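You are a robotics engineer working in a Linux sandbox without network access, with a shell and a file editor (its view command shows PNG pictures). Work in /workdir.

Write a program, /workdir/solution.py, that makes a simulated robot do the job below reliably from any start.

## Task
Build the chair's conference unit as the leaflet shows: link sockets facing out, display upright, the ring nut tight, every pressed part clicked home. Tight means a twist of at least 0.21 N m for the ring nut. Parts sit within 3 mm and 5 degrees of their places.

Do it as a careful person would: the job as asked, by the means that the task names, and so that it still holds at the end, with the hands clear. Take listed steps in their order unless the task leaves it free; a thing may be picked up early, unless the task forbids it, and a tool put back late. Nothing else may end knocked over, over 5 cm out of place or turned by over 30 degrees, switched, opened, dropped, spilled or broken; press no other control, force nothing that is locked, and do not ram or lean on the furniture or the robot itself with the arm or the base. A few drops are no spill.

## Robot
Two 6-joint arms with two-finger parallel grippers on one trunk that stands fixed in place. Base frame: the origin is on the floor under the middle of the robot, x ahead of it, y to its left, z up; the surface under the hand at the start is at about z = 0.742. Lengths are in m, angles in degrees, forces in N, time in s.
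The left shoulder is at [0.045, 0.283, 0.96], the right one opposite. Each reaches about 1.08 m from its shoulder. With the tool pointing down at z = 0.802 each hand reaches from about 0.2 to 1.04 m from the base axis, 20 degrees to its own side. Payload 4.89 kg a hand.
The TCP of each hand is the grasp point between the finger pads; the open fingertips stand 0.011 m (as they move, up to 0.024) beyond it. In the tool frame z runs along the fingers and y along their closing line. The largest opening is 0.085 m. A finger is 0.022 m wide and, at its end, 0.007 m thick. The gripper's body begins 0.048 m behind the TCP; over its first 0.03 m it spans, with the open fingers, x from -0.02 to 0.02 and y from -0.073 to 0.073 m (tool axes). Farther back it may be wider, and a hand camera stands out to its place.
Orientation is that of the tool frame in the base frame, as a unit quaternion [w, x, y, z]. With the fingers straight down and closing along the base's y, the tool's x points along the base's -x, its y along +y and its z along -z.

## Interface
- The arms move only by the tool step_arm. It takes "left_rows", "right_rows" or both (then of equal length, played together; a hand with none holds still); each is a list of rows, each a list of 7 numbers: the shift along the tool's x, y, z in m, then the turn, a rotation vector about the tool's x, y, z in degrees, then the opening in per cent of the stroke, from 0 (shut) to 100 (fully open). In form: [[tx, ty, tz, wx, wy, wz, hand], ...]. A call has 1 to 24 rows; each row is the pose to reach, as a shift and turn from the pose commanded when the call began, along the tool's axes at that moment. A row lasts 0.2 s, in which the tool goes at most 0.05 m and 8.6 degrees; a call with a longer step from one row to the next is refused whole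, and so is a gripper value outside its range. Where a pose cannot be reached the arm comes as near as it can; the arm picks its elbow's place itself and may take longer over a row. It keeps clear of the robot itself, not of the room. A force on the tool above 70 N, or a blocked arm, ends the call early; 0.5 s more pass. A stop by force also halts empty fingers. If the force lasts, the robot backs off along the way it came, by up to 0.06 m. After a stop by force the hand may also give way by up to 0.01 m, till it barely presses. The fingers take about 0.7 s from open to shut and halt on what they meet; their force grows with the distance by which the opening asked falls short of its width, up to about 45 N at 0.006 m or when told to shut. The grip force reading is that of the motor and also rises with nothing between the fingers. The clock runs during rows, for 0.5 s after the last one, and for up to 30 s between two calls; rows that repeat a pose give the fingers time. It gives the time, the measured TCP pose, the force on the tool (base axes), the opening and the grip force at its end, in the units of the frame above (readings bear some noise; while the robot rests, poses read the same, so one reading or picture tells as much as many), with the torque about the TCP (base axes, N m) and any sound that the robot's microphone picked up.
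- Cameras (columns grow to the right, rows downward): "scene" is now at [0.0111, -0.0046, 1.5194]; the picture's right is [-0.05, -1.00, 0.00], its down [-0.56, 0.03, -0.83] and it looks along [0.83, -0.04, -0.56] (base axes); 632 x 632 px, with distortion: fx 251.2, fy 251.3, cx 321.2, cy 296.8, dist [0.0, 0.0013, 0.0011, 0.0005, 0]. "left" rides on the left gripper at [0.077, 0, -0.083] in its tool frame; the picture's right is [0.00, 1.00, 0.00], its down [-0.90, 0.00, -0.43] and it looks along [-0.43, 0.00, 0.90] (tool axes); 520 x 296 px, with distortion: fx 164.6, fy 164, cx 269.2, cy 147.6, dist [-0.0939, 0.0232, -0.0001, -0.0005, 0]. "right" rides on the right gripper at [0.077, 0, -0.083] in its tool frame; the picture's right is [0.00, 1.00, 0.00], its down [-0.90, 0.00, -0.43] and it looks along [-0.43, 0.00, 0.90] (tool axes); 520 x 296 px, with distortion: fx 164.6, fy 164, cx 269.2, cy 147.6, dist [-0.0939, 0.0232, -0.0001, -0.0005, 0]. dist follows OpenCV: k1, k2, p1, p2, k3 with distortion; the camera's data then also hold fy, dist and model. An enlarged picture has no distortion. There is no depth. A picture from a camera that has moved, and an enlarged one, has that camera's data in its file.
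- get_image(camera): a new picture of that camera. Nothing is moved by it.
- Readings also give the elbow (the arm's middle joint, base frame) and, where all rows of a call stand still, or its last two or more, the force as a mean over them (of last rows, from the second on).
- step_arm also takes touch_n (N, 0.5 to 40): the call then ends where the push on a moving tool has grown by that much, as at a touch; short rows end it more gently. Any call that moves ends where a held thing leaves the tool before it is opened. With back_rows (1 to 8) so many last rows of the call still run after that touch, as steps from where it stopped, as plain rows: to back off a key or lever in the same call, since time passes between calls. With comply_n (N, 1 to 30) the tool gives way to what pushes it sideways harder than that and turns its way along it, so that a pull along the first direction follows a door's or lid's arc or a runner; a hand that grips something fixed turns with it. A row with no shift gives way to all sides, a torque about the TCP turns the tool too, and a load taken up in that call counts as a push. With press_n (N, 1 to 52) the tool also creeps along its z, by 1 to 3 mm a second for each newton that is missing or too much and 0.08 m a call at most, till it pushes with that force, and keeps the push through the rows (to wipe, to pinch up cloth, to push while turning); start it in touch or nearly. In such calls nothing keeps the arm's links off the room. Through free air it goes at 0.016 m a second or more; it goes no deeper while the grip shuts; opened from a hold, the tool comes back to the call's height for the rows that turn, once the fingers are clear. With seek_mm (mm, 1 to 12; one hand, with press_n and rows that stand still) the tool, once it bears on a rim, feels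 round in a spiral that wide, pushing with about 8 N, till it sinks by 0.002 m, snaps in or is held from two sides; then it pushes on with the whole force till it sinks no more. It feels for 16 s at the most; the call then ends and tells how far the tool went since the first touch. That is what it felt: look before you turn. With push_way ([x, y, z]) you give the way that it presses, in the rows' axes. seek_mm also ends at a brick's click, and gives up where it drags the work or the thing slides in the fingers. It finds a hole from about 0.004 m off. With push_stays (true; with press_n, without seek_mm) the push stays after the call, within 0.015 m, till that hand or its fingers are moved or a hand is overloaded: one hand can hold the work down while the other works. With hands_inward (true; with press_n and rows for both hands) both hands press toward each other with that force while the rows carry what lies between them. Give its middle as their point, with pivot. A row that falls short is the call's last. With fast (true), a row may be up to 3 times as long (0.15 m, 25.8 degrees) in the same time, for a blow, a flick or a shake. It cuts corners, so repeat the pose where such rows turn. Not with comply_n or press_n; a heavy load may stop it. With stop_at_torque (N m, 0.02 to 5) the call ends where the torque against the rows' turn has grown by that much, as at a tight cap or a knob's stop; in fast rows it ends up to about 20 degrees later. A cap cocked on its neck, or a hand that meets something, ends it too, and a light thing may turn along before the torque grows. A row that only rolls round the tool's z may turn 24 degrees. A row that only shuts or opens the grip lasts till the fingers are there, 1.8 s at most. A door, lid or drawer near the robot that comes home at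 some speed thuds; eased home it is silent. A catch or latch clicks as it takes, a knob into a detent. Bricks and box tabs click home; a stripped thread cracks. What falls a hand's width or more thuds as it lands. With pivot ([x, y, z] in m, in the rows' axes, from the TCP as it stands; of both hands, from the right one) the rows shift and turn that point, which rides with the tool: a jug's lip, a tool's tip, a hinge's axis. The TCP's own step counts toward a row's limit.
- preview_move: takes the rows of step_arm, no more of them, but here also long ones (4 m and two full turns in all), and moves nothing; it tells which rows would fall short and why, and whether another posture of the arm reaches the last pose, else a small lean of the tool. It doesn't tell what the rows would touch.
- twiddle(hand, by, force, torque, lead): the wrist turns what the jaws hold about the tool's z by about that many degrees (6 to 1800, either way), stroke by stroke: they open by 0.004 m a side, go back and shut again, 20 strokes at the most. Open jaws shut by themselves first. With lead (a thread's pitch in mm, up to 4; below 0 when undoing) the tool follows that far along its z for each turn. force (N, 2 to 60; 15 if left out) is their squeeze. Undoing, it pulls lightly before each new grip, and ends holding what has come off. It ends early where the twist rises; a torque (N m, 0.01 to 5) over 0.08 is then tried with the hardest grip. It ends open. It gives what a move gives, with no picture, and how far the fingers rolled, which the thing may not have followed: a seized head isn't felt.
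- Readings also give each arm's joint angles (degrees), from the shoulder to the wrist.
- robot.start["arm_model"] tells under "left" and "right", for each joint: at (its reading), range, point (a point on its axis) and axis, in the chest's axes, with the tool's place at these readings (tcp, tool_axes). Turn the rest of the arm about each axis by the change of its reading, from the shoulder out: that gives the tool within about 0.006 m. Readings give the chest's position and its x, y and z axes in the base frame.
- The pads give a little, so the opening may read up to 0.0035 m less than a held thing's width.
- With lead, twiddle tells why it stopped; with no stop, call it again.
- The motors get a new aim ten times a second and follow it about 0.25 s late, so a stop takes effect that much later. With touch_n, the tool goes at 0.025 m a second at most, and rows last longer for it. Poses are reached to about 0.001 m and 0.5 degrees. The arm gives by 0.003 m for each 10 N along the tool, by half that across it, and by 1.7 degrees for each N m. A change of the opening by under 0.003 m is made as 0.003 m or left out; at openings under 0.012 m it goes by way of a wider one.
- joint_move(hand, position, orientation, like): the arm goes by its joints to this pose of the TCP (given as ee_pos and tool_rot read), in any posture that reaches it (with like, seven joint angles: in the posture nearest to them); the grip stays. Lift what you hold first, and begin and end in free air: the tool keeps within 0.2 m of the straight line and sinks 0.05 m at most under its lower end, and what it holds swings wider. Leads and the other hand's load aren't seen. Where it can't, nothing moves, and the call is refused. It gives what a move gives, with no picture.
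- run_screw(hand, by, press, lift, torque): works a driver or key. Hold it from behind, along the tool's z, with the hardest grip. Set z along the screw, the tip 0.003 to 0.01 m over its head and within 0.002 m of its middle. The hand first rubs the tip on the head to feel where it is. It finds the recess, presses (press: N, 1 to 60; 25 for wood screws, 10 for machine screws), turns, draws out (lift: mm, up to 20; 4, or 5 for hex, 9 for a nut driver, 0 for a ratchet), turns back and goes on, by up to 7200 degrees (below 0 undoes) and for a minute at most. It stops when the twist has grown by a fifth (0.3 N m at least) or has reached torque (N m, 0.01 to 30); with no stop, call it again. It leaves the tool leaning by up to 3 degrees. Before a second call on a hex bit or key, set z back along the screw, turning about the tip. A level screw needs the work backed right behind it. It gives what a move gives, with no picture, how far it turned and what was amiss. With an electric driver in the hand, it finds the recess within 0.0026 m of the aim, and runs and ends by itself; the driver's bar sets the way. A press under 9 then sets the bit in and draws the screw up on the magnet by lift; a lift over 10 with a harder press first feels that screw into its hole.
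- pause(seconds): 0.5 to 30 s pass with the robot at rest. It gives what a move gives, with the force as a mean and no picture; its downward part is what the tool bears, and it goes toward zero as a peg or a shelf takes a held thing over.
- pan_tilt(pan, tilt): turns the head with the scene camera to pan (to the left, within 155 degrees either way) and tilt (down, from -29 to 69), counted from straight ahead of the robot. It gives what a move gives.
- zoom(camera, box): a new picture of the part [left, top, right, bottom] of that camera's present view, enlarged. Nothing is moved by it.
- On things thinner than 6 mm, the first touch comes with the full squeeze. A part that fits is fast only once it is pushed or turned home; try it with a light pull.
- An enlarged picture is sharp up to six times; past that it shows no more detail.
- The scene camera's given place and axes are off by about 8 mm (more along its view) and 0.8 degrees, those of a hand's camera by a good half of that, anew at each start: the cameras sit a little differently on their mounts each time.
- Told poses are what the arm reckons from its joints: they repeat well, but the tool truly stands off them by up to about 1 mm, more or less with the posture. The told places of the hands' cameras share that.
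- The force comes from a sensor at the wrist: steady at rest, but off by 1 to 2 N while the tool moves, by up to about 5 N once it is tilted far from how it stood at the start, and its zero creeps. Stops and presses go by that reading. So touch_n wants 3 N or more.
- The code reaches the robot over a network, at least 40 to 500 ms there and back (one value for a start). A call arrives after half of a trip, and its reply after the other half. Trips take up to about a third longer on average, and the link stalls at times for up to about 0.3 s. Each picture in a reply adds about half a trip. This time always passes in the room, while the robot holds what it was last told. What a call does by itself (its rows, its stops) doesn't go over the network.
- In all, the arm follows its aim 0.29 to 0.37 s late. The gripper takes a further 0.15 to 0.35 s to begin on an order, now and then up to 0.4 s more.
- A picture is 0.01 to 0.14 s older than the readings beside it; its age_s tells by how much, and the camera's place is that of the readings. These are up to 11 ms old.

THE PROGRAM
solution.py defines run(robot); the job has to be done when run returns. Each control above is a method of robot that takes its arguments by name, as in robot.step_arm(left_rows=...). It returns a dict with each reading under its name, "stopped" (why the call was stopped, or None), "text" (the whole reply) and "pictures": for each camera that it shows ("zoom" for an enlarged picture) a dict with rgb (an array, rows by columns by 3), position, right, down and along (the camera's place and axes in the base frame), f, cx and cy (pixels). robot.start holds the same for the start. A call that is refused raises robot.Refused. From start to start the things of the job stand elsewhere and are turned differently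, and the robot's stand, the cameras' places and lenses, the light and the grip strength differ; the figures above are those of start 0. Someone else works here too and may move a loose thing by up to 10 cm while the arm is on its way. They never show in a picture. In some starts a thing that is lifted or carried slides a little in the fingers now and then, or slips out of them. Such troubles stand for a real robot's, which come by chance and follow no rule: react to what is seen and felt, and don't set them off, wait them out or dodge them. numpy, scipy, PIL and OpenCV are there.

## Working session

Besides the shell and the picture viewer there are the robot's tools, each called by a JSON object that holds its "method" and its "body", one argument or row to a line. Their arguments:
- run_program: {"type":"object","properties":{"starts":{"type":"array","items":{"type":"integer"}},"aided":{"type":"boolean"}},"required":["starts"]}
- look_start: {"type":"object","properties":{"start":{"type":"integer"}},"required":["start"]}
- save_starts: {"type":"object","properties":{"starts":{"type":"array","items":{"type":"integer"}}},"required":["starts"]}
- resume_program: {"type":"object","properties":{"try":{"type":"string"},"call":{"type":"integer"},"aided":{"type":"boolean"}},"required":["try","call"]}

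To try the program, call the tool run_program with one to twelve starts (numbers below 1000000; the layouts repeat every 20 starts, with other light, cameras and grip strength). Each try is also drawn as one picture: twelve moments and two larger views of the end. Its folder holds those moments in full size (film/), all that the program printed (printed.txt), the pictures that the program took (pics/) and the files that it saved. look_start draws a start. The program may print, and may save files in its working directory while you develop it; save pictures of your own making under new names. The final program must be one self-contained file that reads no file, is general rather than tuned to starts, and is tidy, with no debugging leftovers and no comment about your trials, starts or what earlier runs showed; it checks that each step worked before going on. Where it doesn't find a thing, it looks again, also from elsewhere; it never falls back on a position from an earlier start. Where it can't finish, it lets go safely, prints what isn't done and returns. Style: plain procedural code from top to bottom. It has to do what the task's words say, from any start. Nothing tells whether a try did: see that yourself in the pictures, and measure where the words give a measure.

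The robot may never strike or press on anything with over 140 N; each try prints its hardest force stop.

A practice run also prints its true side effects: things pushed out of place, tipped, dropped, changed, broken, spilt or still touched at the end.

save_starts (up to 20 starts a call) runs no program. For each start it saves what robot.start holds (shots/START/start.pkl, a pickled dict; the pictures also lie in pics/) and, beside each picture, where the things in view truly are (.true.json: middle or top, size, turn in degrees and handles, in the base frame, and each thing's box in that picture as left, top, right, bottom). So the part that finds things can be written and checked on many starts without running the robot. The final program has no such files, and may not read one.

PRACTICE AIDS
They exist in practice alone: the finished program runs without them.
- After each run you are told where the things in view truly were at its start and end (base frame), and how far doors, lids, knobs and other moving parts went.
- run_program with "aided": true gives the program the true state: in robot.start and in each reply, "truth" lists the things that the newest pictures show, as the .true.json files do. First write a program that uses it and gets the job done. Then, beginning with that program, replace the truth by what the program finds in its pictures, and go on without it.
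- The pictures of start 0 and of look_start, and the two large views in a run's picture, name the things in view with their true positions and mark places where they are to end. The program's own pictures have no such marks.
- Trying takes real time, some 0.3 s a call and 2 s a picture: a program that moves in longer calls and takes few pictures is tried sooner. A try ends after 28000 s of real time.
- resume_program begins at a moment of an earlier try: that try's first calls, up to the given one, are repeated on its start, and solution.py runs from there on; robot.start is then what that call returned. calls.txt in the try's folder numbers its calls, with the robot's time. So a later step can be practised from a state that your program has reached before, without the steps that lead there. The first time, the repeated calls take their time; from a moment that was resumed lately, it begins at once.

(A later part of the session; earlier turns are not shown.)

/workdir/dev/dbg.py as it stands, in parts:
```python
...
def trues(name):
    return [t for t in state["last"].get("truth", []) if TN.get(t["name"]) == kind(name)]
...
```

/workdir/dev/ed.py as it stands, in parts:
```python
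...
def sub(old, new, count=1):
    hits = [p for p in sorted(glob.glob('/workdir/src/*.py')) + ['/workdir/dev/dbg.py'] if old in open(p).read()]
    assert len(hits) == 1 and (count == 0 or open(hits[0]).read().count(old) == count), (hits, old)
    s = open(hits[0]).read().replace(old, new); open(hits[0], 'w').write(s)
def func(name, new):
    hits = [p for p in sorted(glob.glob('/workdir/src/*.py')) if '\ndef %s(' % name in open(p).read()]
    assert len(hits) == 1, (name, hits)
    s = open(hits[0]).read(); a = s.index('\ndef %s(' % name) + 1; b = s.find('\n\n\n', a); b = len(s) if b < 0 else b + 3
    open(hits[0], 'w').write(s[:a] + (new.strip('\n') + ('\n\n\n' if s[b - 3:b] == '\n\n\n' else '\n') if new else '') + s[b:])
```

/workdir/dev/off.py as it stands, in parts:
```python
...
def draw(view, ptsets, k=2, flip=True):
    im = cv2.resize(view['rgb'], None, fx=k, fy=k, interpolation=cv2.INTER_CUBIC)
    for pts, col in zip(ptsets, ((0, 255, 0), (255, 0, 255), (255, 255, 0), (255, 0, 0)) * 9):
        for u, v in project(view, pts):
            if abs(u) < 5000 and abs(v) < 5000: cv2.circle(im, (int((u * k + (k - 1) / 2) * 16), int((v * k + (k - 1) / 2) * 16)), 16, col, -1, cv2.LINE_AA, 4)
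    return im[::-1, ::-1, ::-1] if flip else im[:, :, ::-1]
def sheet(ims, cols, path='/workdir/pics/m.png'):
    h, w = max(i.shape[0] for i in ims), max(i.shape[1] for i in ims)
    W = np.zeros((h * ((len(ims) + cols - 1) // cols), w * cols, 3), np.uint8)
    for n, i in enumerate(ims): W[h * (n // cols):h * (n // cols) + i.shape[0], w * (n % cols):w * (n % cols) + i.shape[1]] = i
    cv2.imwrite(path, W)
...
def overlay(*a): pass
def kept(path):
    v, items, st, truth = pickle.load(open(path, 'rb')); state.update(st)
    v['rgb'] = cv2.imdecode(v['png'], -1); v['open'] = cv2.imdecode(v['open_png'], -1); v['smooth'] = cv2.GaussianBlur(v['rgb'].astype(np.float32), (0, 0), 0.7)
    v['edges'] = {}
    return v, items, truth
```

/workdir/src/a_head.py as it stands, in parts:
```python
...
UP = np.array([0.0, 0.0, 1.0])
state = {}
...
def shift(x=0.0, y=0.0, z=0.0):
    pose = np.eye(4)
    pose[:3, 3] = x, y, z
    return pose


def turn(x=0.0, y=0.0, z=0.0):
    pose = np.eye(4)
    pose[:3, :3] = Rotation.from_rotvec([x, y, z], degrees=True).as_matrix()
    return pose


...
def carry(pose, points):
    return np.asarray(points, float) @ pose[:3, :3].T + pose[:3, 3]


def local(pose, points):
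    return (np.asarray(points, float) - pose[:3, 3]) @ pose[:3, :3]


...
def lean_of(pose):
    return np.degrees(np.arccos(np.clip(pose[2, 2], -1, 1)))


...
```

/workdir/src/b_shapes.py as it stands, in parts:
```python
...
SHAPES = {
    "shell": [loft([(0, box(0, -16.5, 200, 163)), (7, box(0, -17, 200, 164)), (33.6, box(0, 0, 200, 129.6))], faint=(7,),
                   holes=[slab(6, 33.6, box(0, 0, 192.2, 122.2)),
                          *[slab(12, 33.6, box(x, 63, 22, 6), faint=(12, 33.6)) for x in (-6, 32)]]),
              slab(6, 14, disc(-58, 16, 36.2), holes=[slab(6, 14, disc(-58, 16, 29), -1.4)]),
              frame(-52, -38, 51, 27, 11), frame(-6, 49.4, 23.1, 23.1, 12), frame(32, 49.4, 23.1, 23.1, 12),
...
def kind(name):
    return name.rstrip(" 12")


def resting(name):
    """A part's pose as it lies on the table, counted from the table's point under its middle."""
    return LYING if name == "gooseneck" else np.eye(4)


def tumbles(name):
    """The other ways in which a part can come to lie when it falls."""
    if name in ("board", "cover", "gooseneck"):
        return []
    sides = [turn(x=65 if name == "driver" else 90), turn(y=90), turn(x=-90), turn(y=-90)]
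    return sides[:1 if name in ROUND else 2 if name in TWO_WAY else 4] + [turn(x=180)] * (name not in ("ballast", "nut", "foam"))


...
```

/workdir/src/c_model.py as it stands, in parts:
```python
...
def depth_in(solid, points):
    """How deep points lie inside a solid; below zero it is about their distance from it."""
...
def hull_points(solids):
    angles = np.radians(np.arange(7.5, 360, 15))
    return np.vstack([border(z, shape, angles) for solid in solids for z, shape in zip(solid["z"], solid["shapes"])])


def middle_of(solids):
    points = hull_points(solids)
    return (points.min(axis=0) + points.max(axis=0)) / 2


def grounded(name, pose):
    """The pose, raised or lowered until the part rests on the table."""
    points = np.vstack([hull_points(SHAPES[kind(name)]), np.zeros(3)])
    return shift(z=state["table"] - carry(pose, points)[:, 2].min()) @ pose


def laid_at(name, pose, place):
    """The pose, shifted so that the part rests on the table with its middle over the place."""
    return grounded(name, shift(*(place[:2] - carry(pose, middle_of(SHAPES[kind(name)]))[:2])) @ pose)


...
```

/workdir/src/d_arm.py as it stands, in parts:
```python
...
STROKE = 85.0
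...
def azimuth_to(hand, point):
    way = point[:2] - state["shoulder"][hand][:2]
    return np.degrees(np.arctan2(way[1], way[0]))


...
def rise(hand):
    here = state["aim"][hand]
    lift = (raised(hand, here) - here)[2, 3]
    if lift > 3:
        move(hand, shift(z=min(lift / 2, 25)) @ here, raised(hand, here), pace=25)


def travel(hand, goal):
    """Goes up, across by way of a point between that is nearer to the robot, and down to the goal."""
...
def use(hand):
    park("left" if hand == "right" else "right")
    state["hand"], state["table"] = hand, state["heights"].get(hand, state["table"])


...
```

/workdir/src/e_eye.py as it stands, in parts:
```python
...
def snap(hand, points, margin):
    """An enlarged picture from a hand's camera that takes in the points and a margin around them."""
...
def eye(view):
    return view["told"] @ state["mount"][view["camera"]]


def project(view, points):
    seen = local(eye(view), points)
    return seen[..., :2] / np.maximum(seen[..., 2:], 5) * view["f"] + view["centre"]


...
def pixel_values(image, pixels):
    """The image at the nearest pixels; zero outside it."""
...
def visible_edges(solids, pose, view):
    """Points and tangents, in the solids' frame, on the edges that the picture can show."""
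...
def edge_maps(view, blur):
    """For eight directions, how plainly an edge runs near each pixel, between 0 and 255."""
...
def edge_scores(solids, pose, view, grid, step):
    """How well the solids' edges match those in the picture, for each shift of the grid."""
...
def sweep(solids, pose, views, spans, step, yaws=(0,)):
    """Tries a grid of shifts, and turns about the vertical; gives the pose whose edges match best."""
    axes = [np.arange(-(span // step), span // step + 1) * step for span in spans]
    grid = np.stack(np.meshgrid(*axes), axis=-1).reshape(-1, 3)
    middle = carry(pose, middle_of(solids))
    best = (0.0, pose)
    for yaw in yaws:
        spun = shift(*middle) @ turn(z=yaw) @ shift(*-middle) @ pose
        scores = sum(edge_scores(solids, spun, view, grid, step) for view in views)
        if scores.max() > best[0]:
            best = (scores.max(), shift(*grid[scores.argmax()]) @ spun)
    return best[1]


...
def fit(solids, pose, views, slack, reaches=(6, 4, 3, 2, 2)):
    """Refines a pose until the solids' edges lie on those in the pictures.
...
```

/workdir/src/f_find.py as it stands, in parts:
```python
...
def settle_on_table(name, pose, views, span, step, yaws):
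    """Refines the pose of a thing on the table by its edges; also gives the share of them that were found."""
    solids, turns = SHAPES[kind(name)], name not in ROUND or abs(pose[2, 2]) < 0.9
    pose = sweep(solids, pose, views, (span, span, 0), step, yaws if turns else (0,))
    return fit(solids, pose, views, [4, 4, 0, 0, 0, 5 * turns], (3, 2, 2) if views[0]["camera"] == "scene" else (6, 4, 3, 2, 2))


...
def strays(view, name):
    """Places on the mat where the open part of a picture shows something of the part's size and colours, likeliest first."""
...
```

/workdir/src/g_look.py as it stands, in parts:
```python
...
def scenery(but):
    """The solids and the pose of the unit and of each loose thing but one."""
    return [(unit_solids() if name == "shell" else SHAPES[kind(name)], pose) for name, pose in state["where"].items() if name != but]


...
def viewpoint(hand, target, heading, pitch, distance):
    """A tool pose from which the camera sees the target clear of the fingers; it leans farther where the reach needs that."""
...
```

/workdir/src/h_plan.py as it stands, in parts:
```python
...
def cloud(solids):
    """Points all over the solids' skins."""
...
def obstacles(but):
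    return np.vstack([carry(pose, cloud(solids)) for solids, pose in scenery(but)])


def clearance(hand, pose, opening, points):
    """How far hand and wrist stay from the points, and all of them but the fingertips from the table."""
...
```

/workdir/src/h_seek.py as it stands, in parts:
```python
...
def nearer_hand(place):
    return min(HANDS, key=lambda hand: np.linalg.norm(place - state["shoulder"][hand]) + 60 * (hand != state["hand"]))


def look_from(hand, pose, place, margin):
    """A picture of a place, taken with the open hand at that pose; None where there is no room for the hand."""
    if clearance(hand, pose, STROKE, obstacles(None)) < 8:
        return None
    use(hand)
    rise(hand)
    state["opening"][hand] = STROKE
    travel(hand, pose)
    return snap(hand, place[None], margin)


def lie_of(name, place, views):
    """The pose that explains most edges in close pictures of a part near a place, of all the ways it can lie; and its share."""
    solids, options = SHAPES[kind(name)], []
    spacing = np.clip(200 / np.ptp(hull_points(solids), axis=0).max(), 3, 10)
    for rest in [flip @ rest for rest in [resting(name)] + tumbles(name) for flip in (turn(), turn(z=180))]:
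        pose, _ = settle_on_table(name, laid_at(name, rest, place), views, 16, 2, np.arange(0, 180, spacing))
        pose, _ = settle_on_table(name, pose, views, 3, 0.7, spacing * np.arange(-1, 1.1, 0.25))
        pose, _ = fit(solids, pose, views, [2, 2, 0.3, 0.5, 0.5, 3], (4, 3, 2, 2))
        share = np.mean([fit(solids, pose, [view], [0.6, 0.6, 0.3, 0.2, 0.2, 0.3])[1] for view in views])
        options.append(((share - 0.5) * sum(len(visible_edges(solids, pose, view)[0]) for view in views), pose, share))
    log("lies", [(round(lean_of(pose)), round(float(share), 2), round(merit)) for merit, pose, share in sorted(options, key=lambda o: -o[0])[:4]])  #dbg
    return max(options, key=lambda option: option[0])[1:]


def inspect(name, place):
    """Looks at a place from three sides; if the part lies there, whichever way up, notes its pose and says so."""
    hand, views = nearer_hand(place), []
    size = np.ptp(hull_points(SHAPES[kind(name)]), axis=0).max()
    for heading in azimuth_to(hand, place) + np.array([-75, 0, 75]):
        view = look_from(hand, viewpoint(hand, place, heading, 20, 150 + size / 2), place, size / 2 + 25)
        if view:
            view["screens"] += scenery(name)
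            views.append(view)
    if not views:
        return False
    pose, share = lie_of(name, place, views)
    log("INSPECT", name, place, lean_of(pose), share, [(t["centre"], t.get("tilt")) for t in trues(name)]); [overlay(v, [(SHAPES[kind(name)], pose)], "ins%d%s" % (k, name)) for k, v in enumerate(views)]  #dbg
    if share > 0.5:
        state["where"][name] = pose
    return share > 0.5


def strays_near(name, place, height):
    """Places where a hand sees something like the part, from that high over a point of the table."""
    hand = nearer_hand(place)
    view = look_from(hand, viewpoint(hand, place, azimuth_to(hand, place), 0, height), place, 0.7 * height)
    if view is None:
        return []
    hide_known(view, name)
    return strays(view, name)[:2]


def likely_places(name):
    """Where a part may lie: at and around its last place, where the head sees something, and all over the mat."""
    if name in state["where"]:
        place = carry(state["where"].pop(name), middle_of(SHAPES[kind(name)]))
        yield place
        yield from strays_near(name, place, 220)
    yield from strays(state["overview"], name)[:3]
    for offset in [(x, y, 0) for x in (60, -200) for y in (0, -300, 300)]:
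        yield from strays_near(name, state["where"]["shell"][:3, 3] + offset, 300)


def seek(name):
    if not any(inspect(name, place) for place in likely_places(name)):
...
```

```bash
cd /workdir && cat dev/show.py dev/crop.py dev/ed.py; ls runs/020_start63/v_*trouble* runs/020_start76/v_*trouble*; grep -A2 "SLIP" runs/020_start63/log.txt | cut -c1-600 | head; grep "SLIP" runs/0{1,2}*/log.txt | grep -v "None" | cut -c1-140
```

```text
# show.py cols files... : draws kept views with overlays into pics/m.png
exec(open('/workdir/dev/off.py').read())
ims = []
for path in sys.argv[2:]:
    view, items, truth = kept(path)
    view['open'][:] = 1 if 'things' in path else view['open']
    im = np.ascontiguousarray(draw(view, [carry(p, visible_edges(s, p, view)[0]) for s, p in items], 1 if 'things' in path or int(sys.argv[1]) > 2 else 1.5, view['camera'] != 'scene'))
    cv2.putText(im, path.split('runs/')[-1][:-4], (4, 14), 0, 0.5, (0, 255, 255), 1); ims.append(im)
sheet(ims, int(sys.argv[1]))
# crop.py cols size files: crops round the item; green = edge found, red = not
exec(open('/workdir/dev/off.py').read())
def cropped(view, solids, pose, size, label='', marks=True, gamma=0.7):
    px = project(view, carry(pose, hull_points(solids))); c = (px.min(0) + px.max(0)) / 2; h = np.ptp(px, axis=0).max() * 0.7; k = size / 2 / h
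    sg = -1 if view['camera'] != 'scene' else 1
    M = np.array([[sg * k, 0, size / 2 - sg * k * c[0]], [0, sg * k, size / 2 - sg * k * c[1]]])
    im = cv2.warpAffine((255 * (view['rgb'][:, :, ::-1] / 255.) ** gamma).astype(np.uint8), M, (size, size), flags=cv2.INTER_CUBIC)
    pts, tan = visible_edges(solids, pose, view)
    if marks and len(pts) > 2:
        pix, nrm, _ = linearise(view, pose, pts, tan); d, cc = nearest_edges(view, pix, nrm, 2)
        for p, ok in zip(pix @ M[:, :2].T + M[:, 2], (np.abs(d) < 1.2) & (cc > 0)): cv2.circle(im, (int(p[0] * 16), int(p[1] * 16)), 14, (0, 255, 0) if ok else (0, 0, 255), -1, cv2.LINE_AA, 4)
    cv2.putText(im, label, (3, 12), 0, 0.42, (0, 255, 255), 1); return im
if __name__ == '__main__' and sys.argv[0].endswith('crop.py'):
    ims = []
    for path in sys.argv[3:]:
        view, items, truth = kept(path); ims.append(cropped(view, *items[0], int(sys.argv[2]), path.split("start")[-1][:-4], not __import__("os").environ.get("PLAIN")))
    sheet(ims, int(sys.argv[1]))
import glob
def sub(old, new, count=1):
    hits = [p for p in sorted(glob.glob('/workdir/src/*.py')) + ['/workdir/dev/dbg.py'] if old in open(p).read()]
    assert len(hits) == 1 and (count == 0 or open(hits[0]).read().count(old) == count), (hits, old)
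    s = open(hits[0]).read().replace(old, new); open(hits[0], 'w').write(s)
def func(name, new):
    hits = [p for p in sorted(glob.glob('/workdir/src/*.py')) if '\ndef %s(' % name in open(p).read()]
    assert len(hits) == 1, (name, hits)
    s = open(hits[0]).read(); a = s.index('\ndef %s(' % name) + 1; b = s.find('\n\n\n', a); b = len(s) if b < 0 else b + 3
    open(hits[0], 'w').write(s[:a] + (new.strip('\n') + ('\n\n\n' if s[b - 3:b] == '\n\n\n' else '\n') if new else '') + s[b:])
runs/020_start63/v_0151_trouble.pkl
runs/020_start63/v_0185_trouble.pkl
runs/020_start63/v_0218_trouble.pkl
runs/020_start63/v_0251_trouble.pkl
runs/020_start63/v_0284_trouble.pkl
runs/020_start63/v_0317_trouble.pkl
runs/020_start76/v_0205_trouble.pkl
runs/020_start76/v_0252_trouble.pkl
runs/020_start76/v_0362_trouble.pkl
runs/020_start76/v_0398_trouble.pkl
runs/020_start76/v_0435_trouble.pkl
runs/020_start76/v_0470_trouble.pkl
runs/020_start76/v_0505_trouble.pkl
runs/020_start76/v_0540_trouble.pkl
 150  243.4 SLIP [861.7  19.8 850.1] stopped in row 7 (left hand): the held thing left the tool; the commanded pose is now the measured one 0.00
 150  243.4 TROUBLE the left arm was stopped: stopped in row 7 (left hand): the held thing left the tool; the commanded pose is now the measured one
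 151  243.4 TRUTH [('shell', [0.85, 0.062, 0.768], [0.742, 0.795], -99.0), ('ballast', [0.836, 0.115, 0.759], [0.748, 0.77], -99.0), ('board', [0.816, 0.096, 0.784], [0.768, 0.8], -102.0), ('socket', [0.912, 0.019, 0.758], [0.748, 0.769], -99.0), ('socket', [0.918, 0.057, 0.758], [0.748, 0.769], -100.0), ('driver', [0.891, 0.113, 0.763], [0.748, 0.778], -59.0), ('cover', [1.02, 0.292, 0.753], [0.742, 0.764], -83.0), ('display', [0.756, 0.361, 0.749], [0.742, 0.756], -85.0), ('nut', [0.871, -0.149, 0.747], [0.742, 0.752], -66.0), ('grille', [0.869, -0.223, 0.749], [0.742, 0.756], -101.0), ('gre
runs/014_start41/log.txt: 190  316.6 SLIP [897.6  87.2 822.2] stopped in row 4 (left hand): the held thing left the tool; the commanded pose
runs/015_start0/log.txt: 485  774.9 SLIP [ 908.8 -283.9  780.5] stopped in row 2 (right hand): the held thing left the tool; the commanded p
runs/015_start41/log.txt:  47   94.0 SLIP [ 906.6 -352.9  850.6] stopped in row 3 (right hand): the held thing left the tool; the commanded 
runs/015_start43/log.txt: 299  550.5 SLIP [897.3 -24.7 820. ] stopped in row 2 (right hand): the held thing left the tool; the commanded pos
runs/015_start43/log.txt: 307  563.0 SLIP [896.5 -24.6 820.6] stopped in row 3 (right hand): the held thing left the tool; the commanded pos
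runs/015_start43/log.txt: 480  834.2 SLIP [ 746.1 -377.2  780.5] stopped in row 2 (right hand): the held thing left the tool; the commanded 
runs/015_start45/log.txt: 475  760.2 SLIP [801.4  19.2 849.1] stopped in row 4 (right hand): the held thing left the tool; the commanded pos
runs/017_start62/log.txt: 219  395.5 SLIP [831.   -9.9 845.7] stopped in row 5 (left hand): the held thing left the tool; the commanded pose
runs/017_start62/log.txt: 459  860.1 SLIP [ 744.2 -247.9  780.4] stopped in row 2 (left hand): the held thing left the tool; the commanded p
runs/017_start71/log.txt: 347  630.4 SLIP [876.2  66.9 848.3] stopped in row 9 (left hand): the held thing left the tool; the commanded pose
runs/017_start72/log.txt:  89  208.5 SLIP [977.1 -83.4 849.8] stopped in row 4 (left hand): the held thing left the tool; the commanded pose
runs/017_start72/log.txt: 580 1246.1 SLIP [ 856.5 -341.7  779.9] stopped in row 2 (right hand): the held thing left the tool; the commanded 
runs/017_start72/log.txt: 581 1247.5 SLIP [ 856.5 -341.6  817.5] stopped in row 2 (right hand): the held thing left the tool; the commanded 
runs/018_start80/log.txt: 343  715.5 SLIP [ 970.2 -170.   850.8] stopped in row 4 (right hand): the held thing left the tool; the commanded 
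runs/018_start85/log.txt: 188  461.3 SLIP [ 820.9 -298.7  770.5] stopped in row 2 (right hand): the held thing left the tool; the commanded 
runs/019_start67/log.txt: 290  561.2 SLIP [883.6 299.3 849.7] stopped in row 4 (left hand): the held thing left the tool; the commanded pose
runs/019_start67/log.txt: 715 1459.0 SLIP [956.  101.6 779.7] stopped in row 2 (left hand): the held thing left the tool; the commanded pose
runs/019_start74/log.txt: 570 1113.9 SLIP [ 899.8 -452.1  779.8] stopped in row 1 (right hand): the held thing left the tool; the commanded 
runs/019_start74/log.txt: 571 1115.1 SLIP [ 899.6 -451.9  810.5] stopped in row 3 (right hand): the held thing left the tool; the commanded 
runs/019_start77/log.txt: 463  860.8 SLIP [941.3  81.5 780.6] stopped in row 2 (left hand): the held thing left the tool; the commanded pose
runs/020_start63/log.txt: 150  243.4 SLIP [861.7  19.8 850.1] stopped in row 7 (left hand): the held thing left the tool; the commanded pose
runs/020_start70/log.txt: 487  882.6 SLIP [ 868.6 -438.5  780.4] stopped in row 2 (right hand): the held thing left the tool; the commanded 
runs/020_start72/log.txt: 642 1314.3 SLIP [ 855.6 -341.2  781.7] stopped in row 2 (right hand): the held thing left the tool; the commanded 
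runs/020_start76/log.txt: 204  397.6 SLIP [804.  339.3 850.4] stopped in row 4 (left hand): the held thing left the tool; the commanded pose
runs/020_start76/log.txt: 361  746.7 SLIP [ 869.1 -110.1  840. ] stopped in row 7 (right hand): the held thing left the tool; the commanded 
runs/020_start80/log.txt: 128  244.8 SLIP [ 971.9 -169.2  851.6] stopped in row 4 (right hand): the held thing left the tool; the commanded 
runs/020_start80/log.txt: 265  486.7 SLIP [942.6 308.9 841.8] stopped in row 5 (left hand): the held thing left the tool; the commanded pose
```

View /workdir/runs/020_start63/film.png

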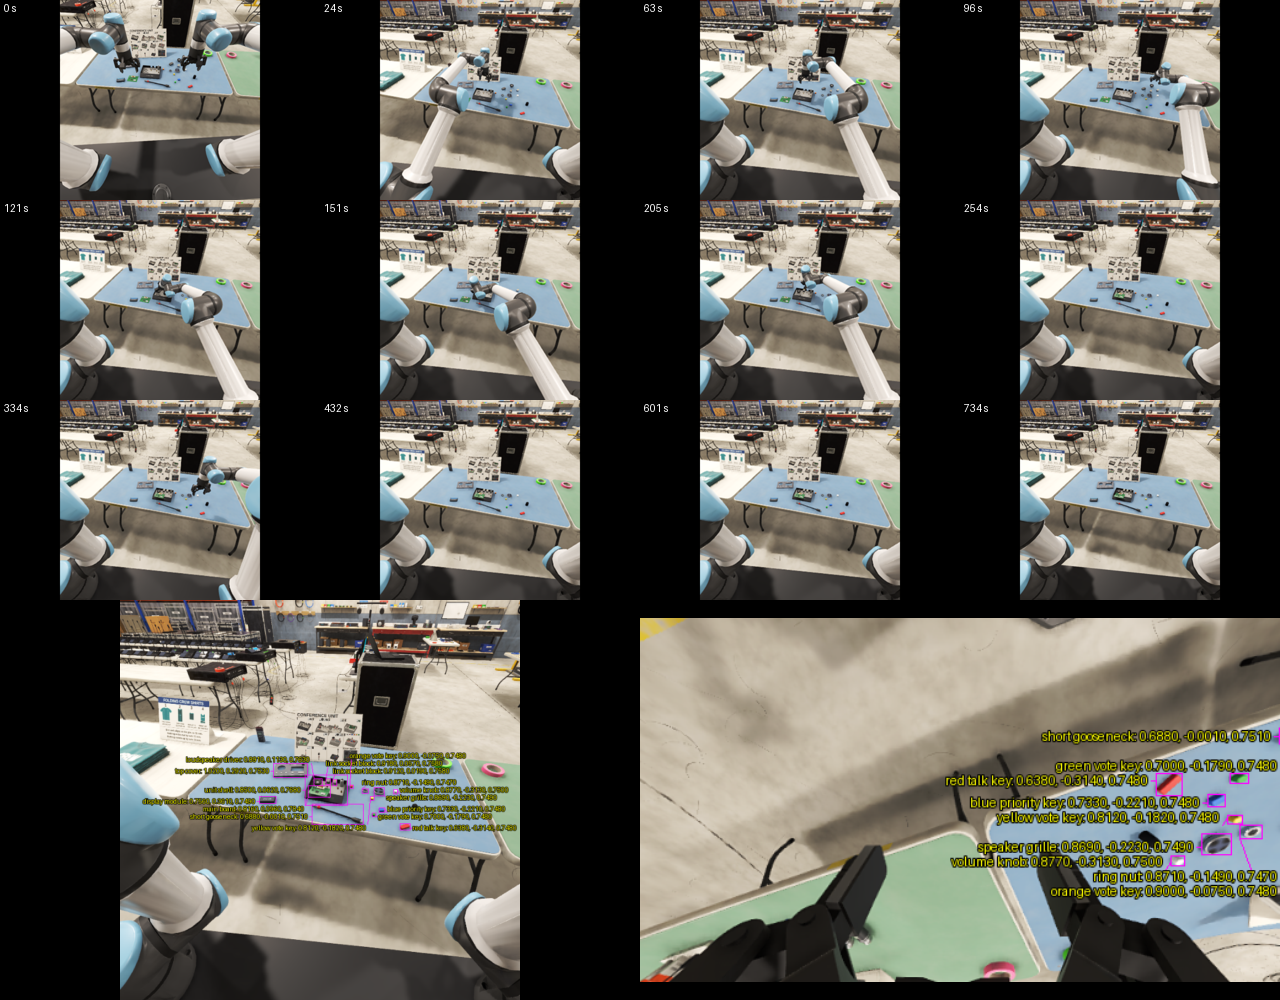

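```bash
cd /workdir && export OMP_NUM_THREADS=1 OPENBLAS_NUM_THREADS=1 && python3 dev/show.py 2 runs/020_start63/v_0151_trouble.pkl runs/020_start76/v_0362_trouble.pkl $(ls runs/020_start86/v_*unit.pkl | sed -n '11p;20p') && python3 -c "
import cv2; print(cv2.imread('pics/m.png').shape)"
```

```text
(884, 1560, 3)
```

View /workdir/pics/m.png

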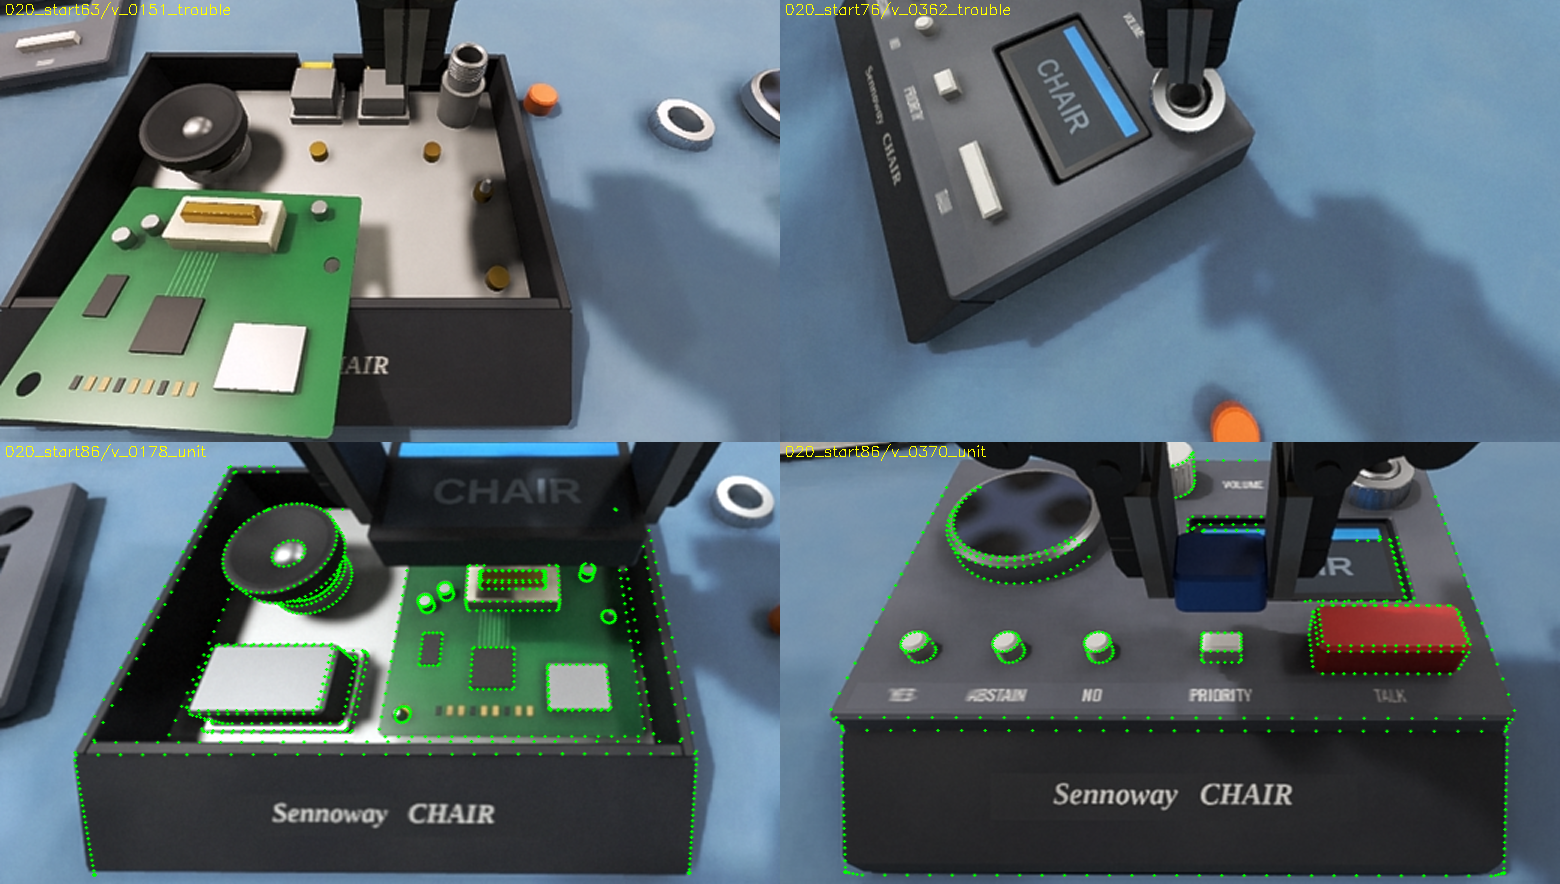

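```bash
cd /workdir && cp -r src old/src_020 && cat > /tmp/e.py <<'EOF'
exec(open('/workdir/dev/ed.py').read())
func('look_from', '''
def look_from(hand, pose, place, margin):
    """A picture of a place, taken with the open hand at that pose; None where there is no room for the hand."""
    if clearance(hand, pose, STROKE, obstacles(None)) < 8:
        return None
    use(hand)
    rise(hand)
    state["opening"][hand] = STROKE
    travel(hand, pose)
    return snap(hand, place[None], margin)


def hide_known_edges(view, but):
    """Marks the edges of the known things in a picture, so that they are not taken for those of another."""
    view["screens"], lines = scenery(but), []
    for solids, pose in scenery(but):
        alone = dict(view, screens=[])
        pose, _ = fit(solids, pose, [alone], [2, 2, 0.5, 0.1, 0.1, 2])
        points, tangents = visible_edges(solids, pose, alone)
        half = np.clip(np.ptp(hull_points(solids), axis=0).max() / 60, 1.5, 3.5)
        lines += list(project(view, carry(pose, np.stack([points - half * tangents, points + half * tangents], axis=1))))
    cv2.polylines(view["open"], [np.rint(line).astype(np.int32) for line in lines], False, 0, 4)


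def look_round(name, place, size):
    """Pictures of a place from three sides, in which to seek a part."""
    hand = nearer_hand(place)
    views = [look_from(hand, viewpoint(hand, place, heading, 20, 150 + size / 2), place, size / 2 + 25)
             for heading in azimuth_to(hand, place) + np.array([-75, 0, 75])]
    [overlay(v, [], "%s%d%s" % ("heap" if size == 230 else "ins", k, name)) for k, v in enumerate(views) if v]; log("ROUND", name, place, size)  #dbg
    for view in filter(None, views):
        hide_known_edges(view, name)
    return list(filter(None, views))


def cells(points):
    return np.rint(points[..., 0] / 4).astype(int), np.rint(points[..., 1] / 4).astype(int) + 400


def relief(but):
    """The height of the table and of the known things, cell by cell."""
    points, heights = obstacles(but), np.full((500, 800), state["table"], np.float32)
    np.maximum.at(heights, cells(points), points[:, 2])
    return cv2.morphologyEx(heights, cv2.MORPH_CLOSE, np.ones((3, 3)))


def rated(solids, pose, views):
    """How many edges in the pictures a pose explains, the pose, and the share of its edges that are found."""
    share = np.mean([fit(solids, pose, [view], [0.6, 0.6, 0.3, 0.2, 0.2, 0.3])[1] for view in views])
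    return (share - 0.5) * sum(len(visible_edges(solids, pose, view)[0]) for view in views), pose, share
''')
func('lie_of', '''
def lies_on_table(name, place, views):
    """The best pose of a part near a place for each way that it can lie on the table, rated."""
    solids = SHAPES[kind(name)]
    spacing = np.clip(200 / size_of(name), 3, 10)
    for rest in [flip @ rest for rest in [resting(name)] + tumbles(name) for flip in (turn(), turn(z=180))]:
        pose, _ = settle_on_table(name, laid_at(name, rest, place), views, 16, 2, np.arange(0, 180, spacing))
        pose, _ = settle_on_table(name, pose, views, 3, 0.7, spacing * np.arange(-1, 1.1, 0.25))
        yield rated(solids, fit(solids, pose, views, [2, 2, 0.3, 0.5, 0.5, 3], (4, 3, 2, 2))[0], views)


def dropped(name, pose, views, heights, step):
    """Lets a part down on the known things at a grid of places round its pose; gives the best match with the pictures."""
    solids = SHAPES[kind(name)]
    grid, skin = lattice((10 + 0.3 * size_of(name),) * 2 + (0,), step), cloud(solids)
    skin = carry(pose, skin[::len(skin) // 200 + 1]) + grid[:, None]
    grid[:, 2] = (heights[cells(skin)] - skin[..., 2]).max(axis=1)
    middle = grid[len(grid) // 2].copy()
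    return best_shift(solids, shift(*middle) @ pose, views, grid - middle, step)


def lies_on_things(name, place, views):
    """The best poses of a part that lies on or against the known things near a place, tilted in any way, rated."""
    solids, heights, found = SHAPES[kind(name)], relief(name), []
    tilts = [turn()] + [turn(*angle * axis) for axis in np.eye(2) for angle in (-36, -18, 18, 36)]
    step = 1.5 + size_of(name) / 16
    for rest in [resting(name)] + tumbles(name):
        for yaws in np.arange(0, 360, 15).reshape(4, 6):
            tries = [dropped(name, laid_at(name, turn(z=yaw) @ tilt @ rest, place), views, heights, step) for yaw in yaws for tilt in tilts]
            found.append(max(tries, key=lambda entry: entry[0]))
    for _, pose in found:
        for angle in (10, 7, 4, 2):
            step = 0.6 + angle * size_of(name) / 200
            for axis in np.eye(3)[::-1]:
                tries = [best_shift(solids, spun(solids, pose, way * angle * axis), views, lattice((2.1 * step,) * 3, step), step) for way in (-1, 0, 1)]
                _, pose = max(tries, key=lambda entry: entry[0])
        for reaches in ((6, 4, 3), (3, 2, 2)):
            pose, _ = fit(solids, pose, views, [3, 3, 3, 8, 8, 8], reaches)
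        yield rated(solids, pose, views)


def lie_of(name, place, views):
    """The pose that explains most edges in close pictures of a part near a place, and the share of its edges that are found."""
    options = list(lies_on_table(name, place, views))
    if max(share for _, _, share in options) < 0.7 and np.linalg.norm((obstacles(name) - place)[:, :2], axis=1).min() < size_of(name):
        options += [(0.8 * merit, pose, share) for merit, pose, share in lies_on_things(name, place, views) if share > 0.6]
    log("lies", [(round(lean_of(pose)), round(pose[2, 3]), round(float(share), 2), round(merit)) for merit, pose, share in sorted(options, key=lambda o: -o[0])[:4]])  #dbg
    return max(options, key=lambda option: option[0])[1:]
''')
func('inspect', '''
def inspect(name, place):
    """Looks at a place from three sides; if the part lies there, whichever way up, notes its pose and says so."""
    views = look_round(name, place, size_of(name))
    if not views:
        return False
    pose, share = lie_of(name, place, views)
    log("INSPECT", name, place, carry(pose, middle_of(SHAPES[kind(name)])), lean_of(pose), share, [(t["centre"], t.get("tilt")) for t in trues(name)]); overlay(views[0], [(SHAPES[kind(name)], pose)], "lie" + name)  #dbg
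    if share > 0.5:
        state["where"][name] = pose
    return share > 0.5


def strays_upon(name, thing):
    """Places on and round a known thing where three pictures agree on edges that stand above it, likeliest first."""
    place = state["where"][thing][:3, 3]
    views, spots = look_round(name, place + 20 * UP, 230), place + lattice((150, 150, 0), 2).reshape(151, 151, 3)
    spots[..., 2] = relief(name)[cells(spots)]
    plain = [edge_maps(view, 1).max(axis=2) / 255 for view in views]
    signs = sum(np.prod([pixel_values(edge, project(view, spots + z * UP)) for view, edge in zip(views, plain)], axis=0)
                for z in np.arange(7, 45, 1.5))
    signs = cv2.GaussianBlur(signs * np.ones(spots.shape[:2]), (0, 0), size_of(name) / 5)
    for _ in range(3):
        spot = spots[np.unravel_index(signs.argmax(), signs.shape)]
        log("upon", spot, 100 * signs.max())  #dbg
        yield spot + 10 * UP
        signs[np.linalg.norm((spots - spot)[..., :2], axis=2) < 20 + 0.3 * size_of(name)] = 0
''')
sub('''    yield from strays(state["overview"], name)[:3]
''', '''    yield from strays(state["overview"], name)[:3]
    yield from strays_upon(name, "shell")
''')
sub('''        yield from strays_near(name, state["where"]["shell"][:3, 3] + offset, 300)
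''', '''        yield from strays_near(name, state["where"]["shell"][:3, 3] + offset, 300)
    for thing in {"cover", "board"} & set(state["where"]):
        yield from strays_upon(name, thing)
''')
func('sweep', '''
def lattice(spans, step):
    axes = [np.arange(-(span // step), span // step + 1) * step for span in spans]
    return np.stack(np.meshgrid(*axes), axis=-1).reshape(-1, 3).astype(float)


def best_shift(solids, pose, views, grid, step):
    """Of a grid of shifts, the one whose edges match best: its score and the shifted pose."""
    scores = sum(edge_scores(solids, pose, view, grid, step) for view in views)
    return scores.max(), shift(*grid[scores.argmax()] * scores.any()) @ pose


def sweep(solids, pose, views, spans, step, yaws=(0,)):
    """Tries a grid of shifts, and turns about the vertical; gives the pose whose edges match best."""
    tries = [best_shift(solids, spun(solids, pose, yaw * UP), views, lattice(spans, step), step) for yaw in yaws]
    return max([(0, pose)] + tries, key=lambda entry: entry[0])[1]
''')
sub('''def grounded(name, pose):''', '''def size_of(name):
    return np.ptp(hull_points(SHAPES[kind(name)]), axis=0).max()


def spun(solids, pose, angles):
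    """The pose, turned about the solids' middle by a rotation vector in the base's axes."""
    middle = carry(pose, middle_of(solids))
    return shift(*middle) @ turn(*angles) @ shift(*-middle) @ pose


def grounded(name, pose):''')
EOF
python3 /tmp/e.py && cat > dev/t26.py <<'EOF'
exec(open('/workdir/dev/off.py').read())
import time
def log(*a): print(*a)
view, _, truth = kept('/workdir/runs/020_start63/v_0151_trouble.pkl')
print(state['built'], list(state['where']))
t = time.time(); hide_known_edges(view, 'board'); print(time.time() - t)
t = time.time(); pose, share = lie_of('board', np.array([830, 80, 780.]), [view]); print(time.time() - t, carry(pose, middle_of(SHAPES['board'])), lean_of(pose), share)
v = dict(view, rgb=view['rgb'] * view['open'][..., None])
sheet([draw(v, [carry(pose, visible_edges(SHAPES['board'], pose, view)[0])], 2)], 1)
EOF
export OMP_NUM_THREADS=1 OPENBLAS_NUM_THREADS=1; python3 dev/t26.py
```

```text
['driver', 'ballast', 'socket 1', 'socket 2'] ['shell', 'cover', 'leaflet', 'board', 'gooseneck', 'display', 'grille', 'foam', 'red key', 'blue key', 'orange key', 'yellow key', 'green key', 'knob', 'nut']
0.2149217128753662
lies [(0, 743, 0.68, 21), (0, 743, 0.83, 8)]
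4.632071256637573 [831.74  93.88 752.  ] 0.008194689896432447 0.6842105263157895
```

View /workdir/pics/m.png

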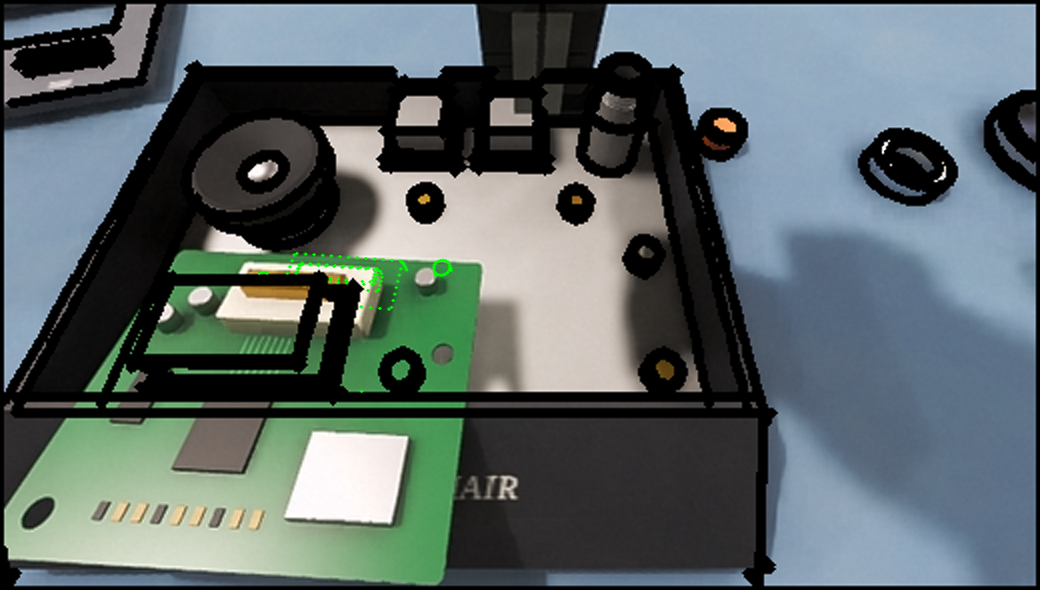

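```bash
cd /workdir && cat > /tmp/e.py <<'EOF'
exec(open('/workdir/dev/ed.py').read())
func('rated', '''
def rated(solids, pose, views):
    """How many edges in the pictures a pose explains, the pose, and the share of its edges that are found."""
    skin = carry(pose, cloud(solids))
    if any(depth_in(solid, local(place, skin)).max() > 2.8 for screen, place in views[0]["screens"] for solid in screen):
        return -np.inf, pose, 0.0
    count = sum(len(visible_edges(solids, pose, view)[0]) for view in views)
    share = np.mean([fit(solids, pose, [view], [0.6, 0.6, 0.3, 0.2, 0.2, 0.3])[1] for view in views]) * min(1, count / 80)
    return (share - 0.5) * count, pose, share
''')
EOF
python3 /tmp/e.py; export OMP_NUM_THREADS=1 OPENBLAS_NUM_THREADS=1; python3 dev/t26.py
```

```text
['driver', 'ballast', 'socket 1', 'socket 2'] ['shell', 'cover', 'leaflet', 'board', 'gooseneck', 'display', 'grille', 'foam', 'red key', 'blue key', 'orange key', 'yellow key', 'green key', 'knob', 'nut']
0.24369597434997559Traceback (most recent call last):
  File "/workdir/dev/t26.py", line 7, in <module>
    t = time.time(); pose, share = lie_of('board', np.array([830, 80, 780.]), [view]); print(time.time() - t, carry(pose, middle_of(SHAPES['board'])), lean_of(pose), share)
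                                   ~~~~~~^^^^^^^^^^^^^^^^^^^^^^^^^^^^^^^^^^^^^^^^^^^^
  File "<string>", line 1302, in lie_of
OverflowError: cannot convert float infinity to integer
```

View /workdir/pics/m.png

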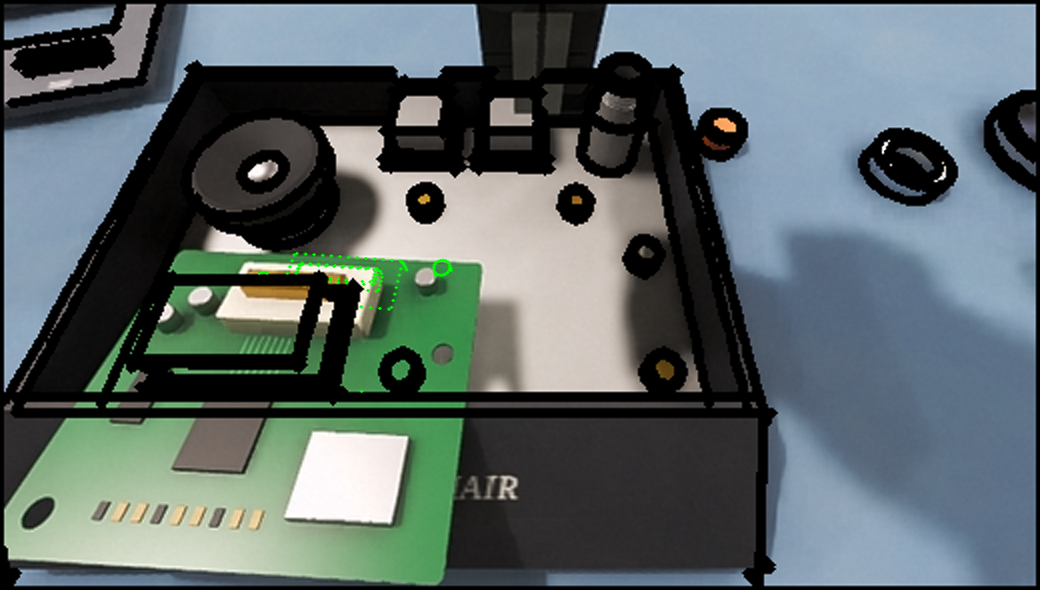

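```bash
cd /workdir && cat > /tmp/e.py <<'EOF'
exec(open('/workdir/dev/ed.py').read())
func('rated', '''
def rated(solids, pose, views):
    """How many edges in the pictures a pose explains, the pose, and the share of its edges that are found."""
    count = sum(len(visible_edges(solids, pose, view)[0]) for view in views)
    unscreened = sum(len(visible_edges(solids, pose, dict(view, screens=[]))[0]) for view in views)
    share = np.mean([fit(solids, pose, [view], [0.6, 0.6, 0.3, 0.2, 0.2, 0.3])[1] for view in views])
    share *= min(1, count / max(80, 0.6 * unscreened))
    return (share - 0.5) * count, pose, share
''')
sub("turn(*angle * axis) for axis in np.eye(2)", "turn(*(angle * axis)) for axis in np.eye(2)")
sub("shift(*grid[scores.argmax()] * scores.any())", "shift(*grid[scores.argmax()])")
EOF
python3 /tmp/e.py; export OMP_NUM_THREADS=1 OPENBLAS_NUM_THREADS=1; python3 dev/t26.py
```

```text
['driver', 'ballast', 'socket 1', 'socket 2'] ['shell', 'cover', 'leaflet', 'board', 'gooseneck', 'display', 'grille', 'foam', 'red key', 'blue key', 'orange key', 'yellow key', 'green key', 'knob', 'nut']
0.20296573638916016
lies [(10, 777, 0.95, 138), (10, 777, 0.94, 137), (0, 743, 0.09, -10), (0, 743, 0.36, -16)]
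18.155397653579712 [815.44  95.42 785.37] 10.111536618112197 0.9457364341085271
```

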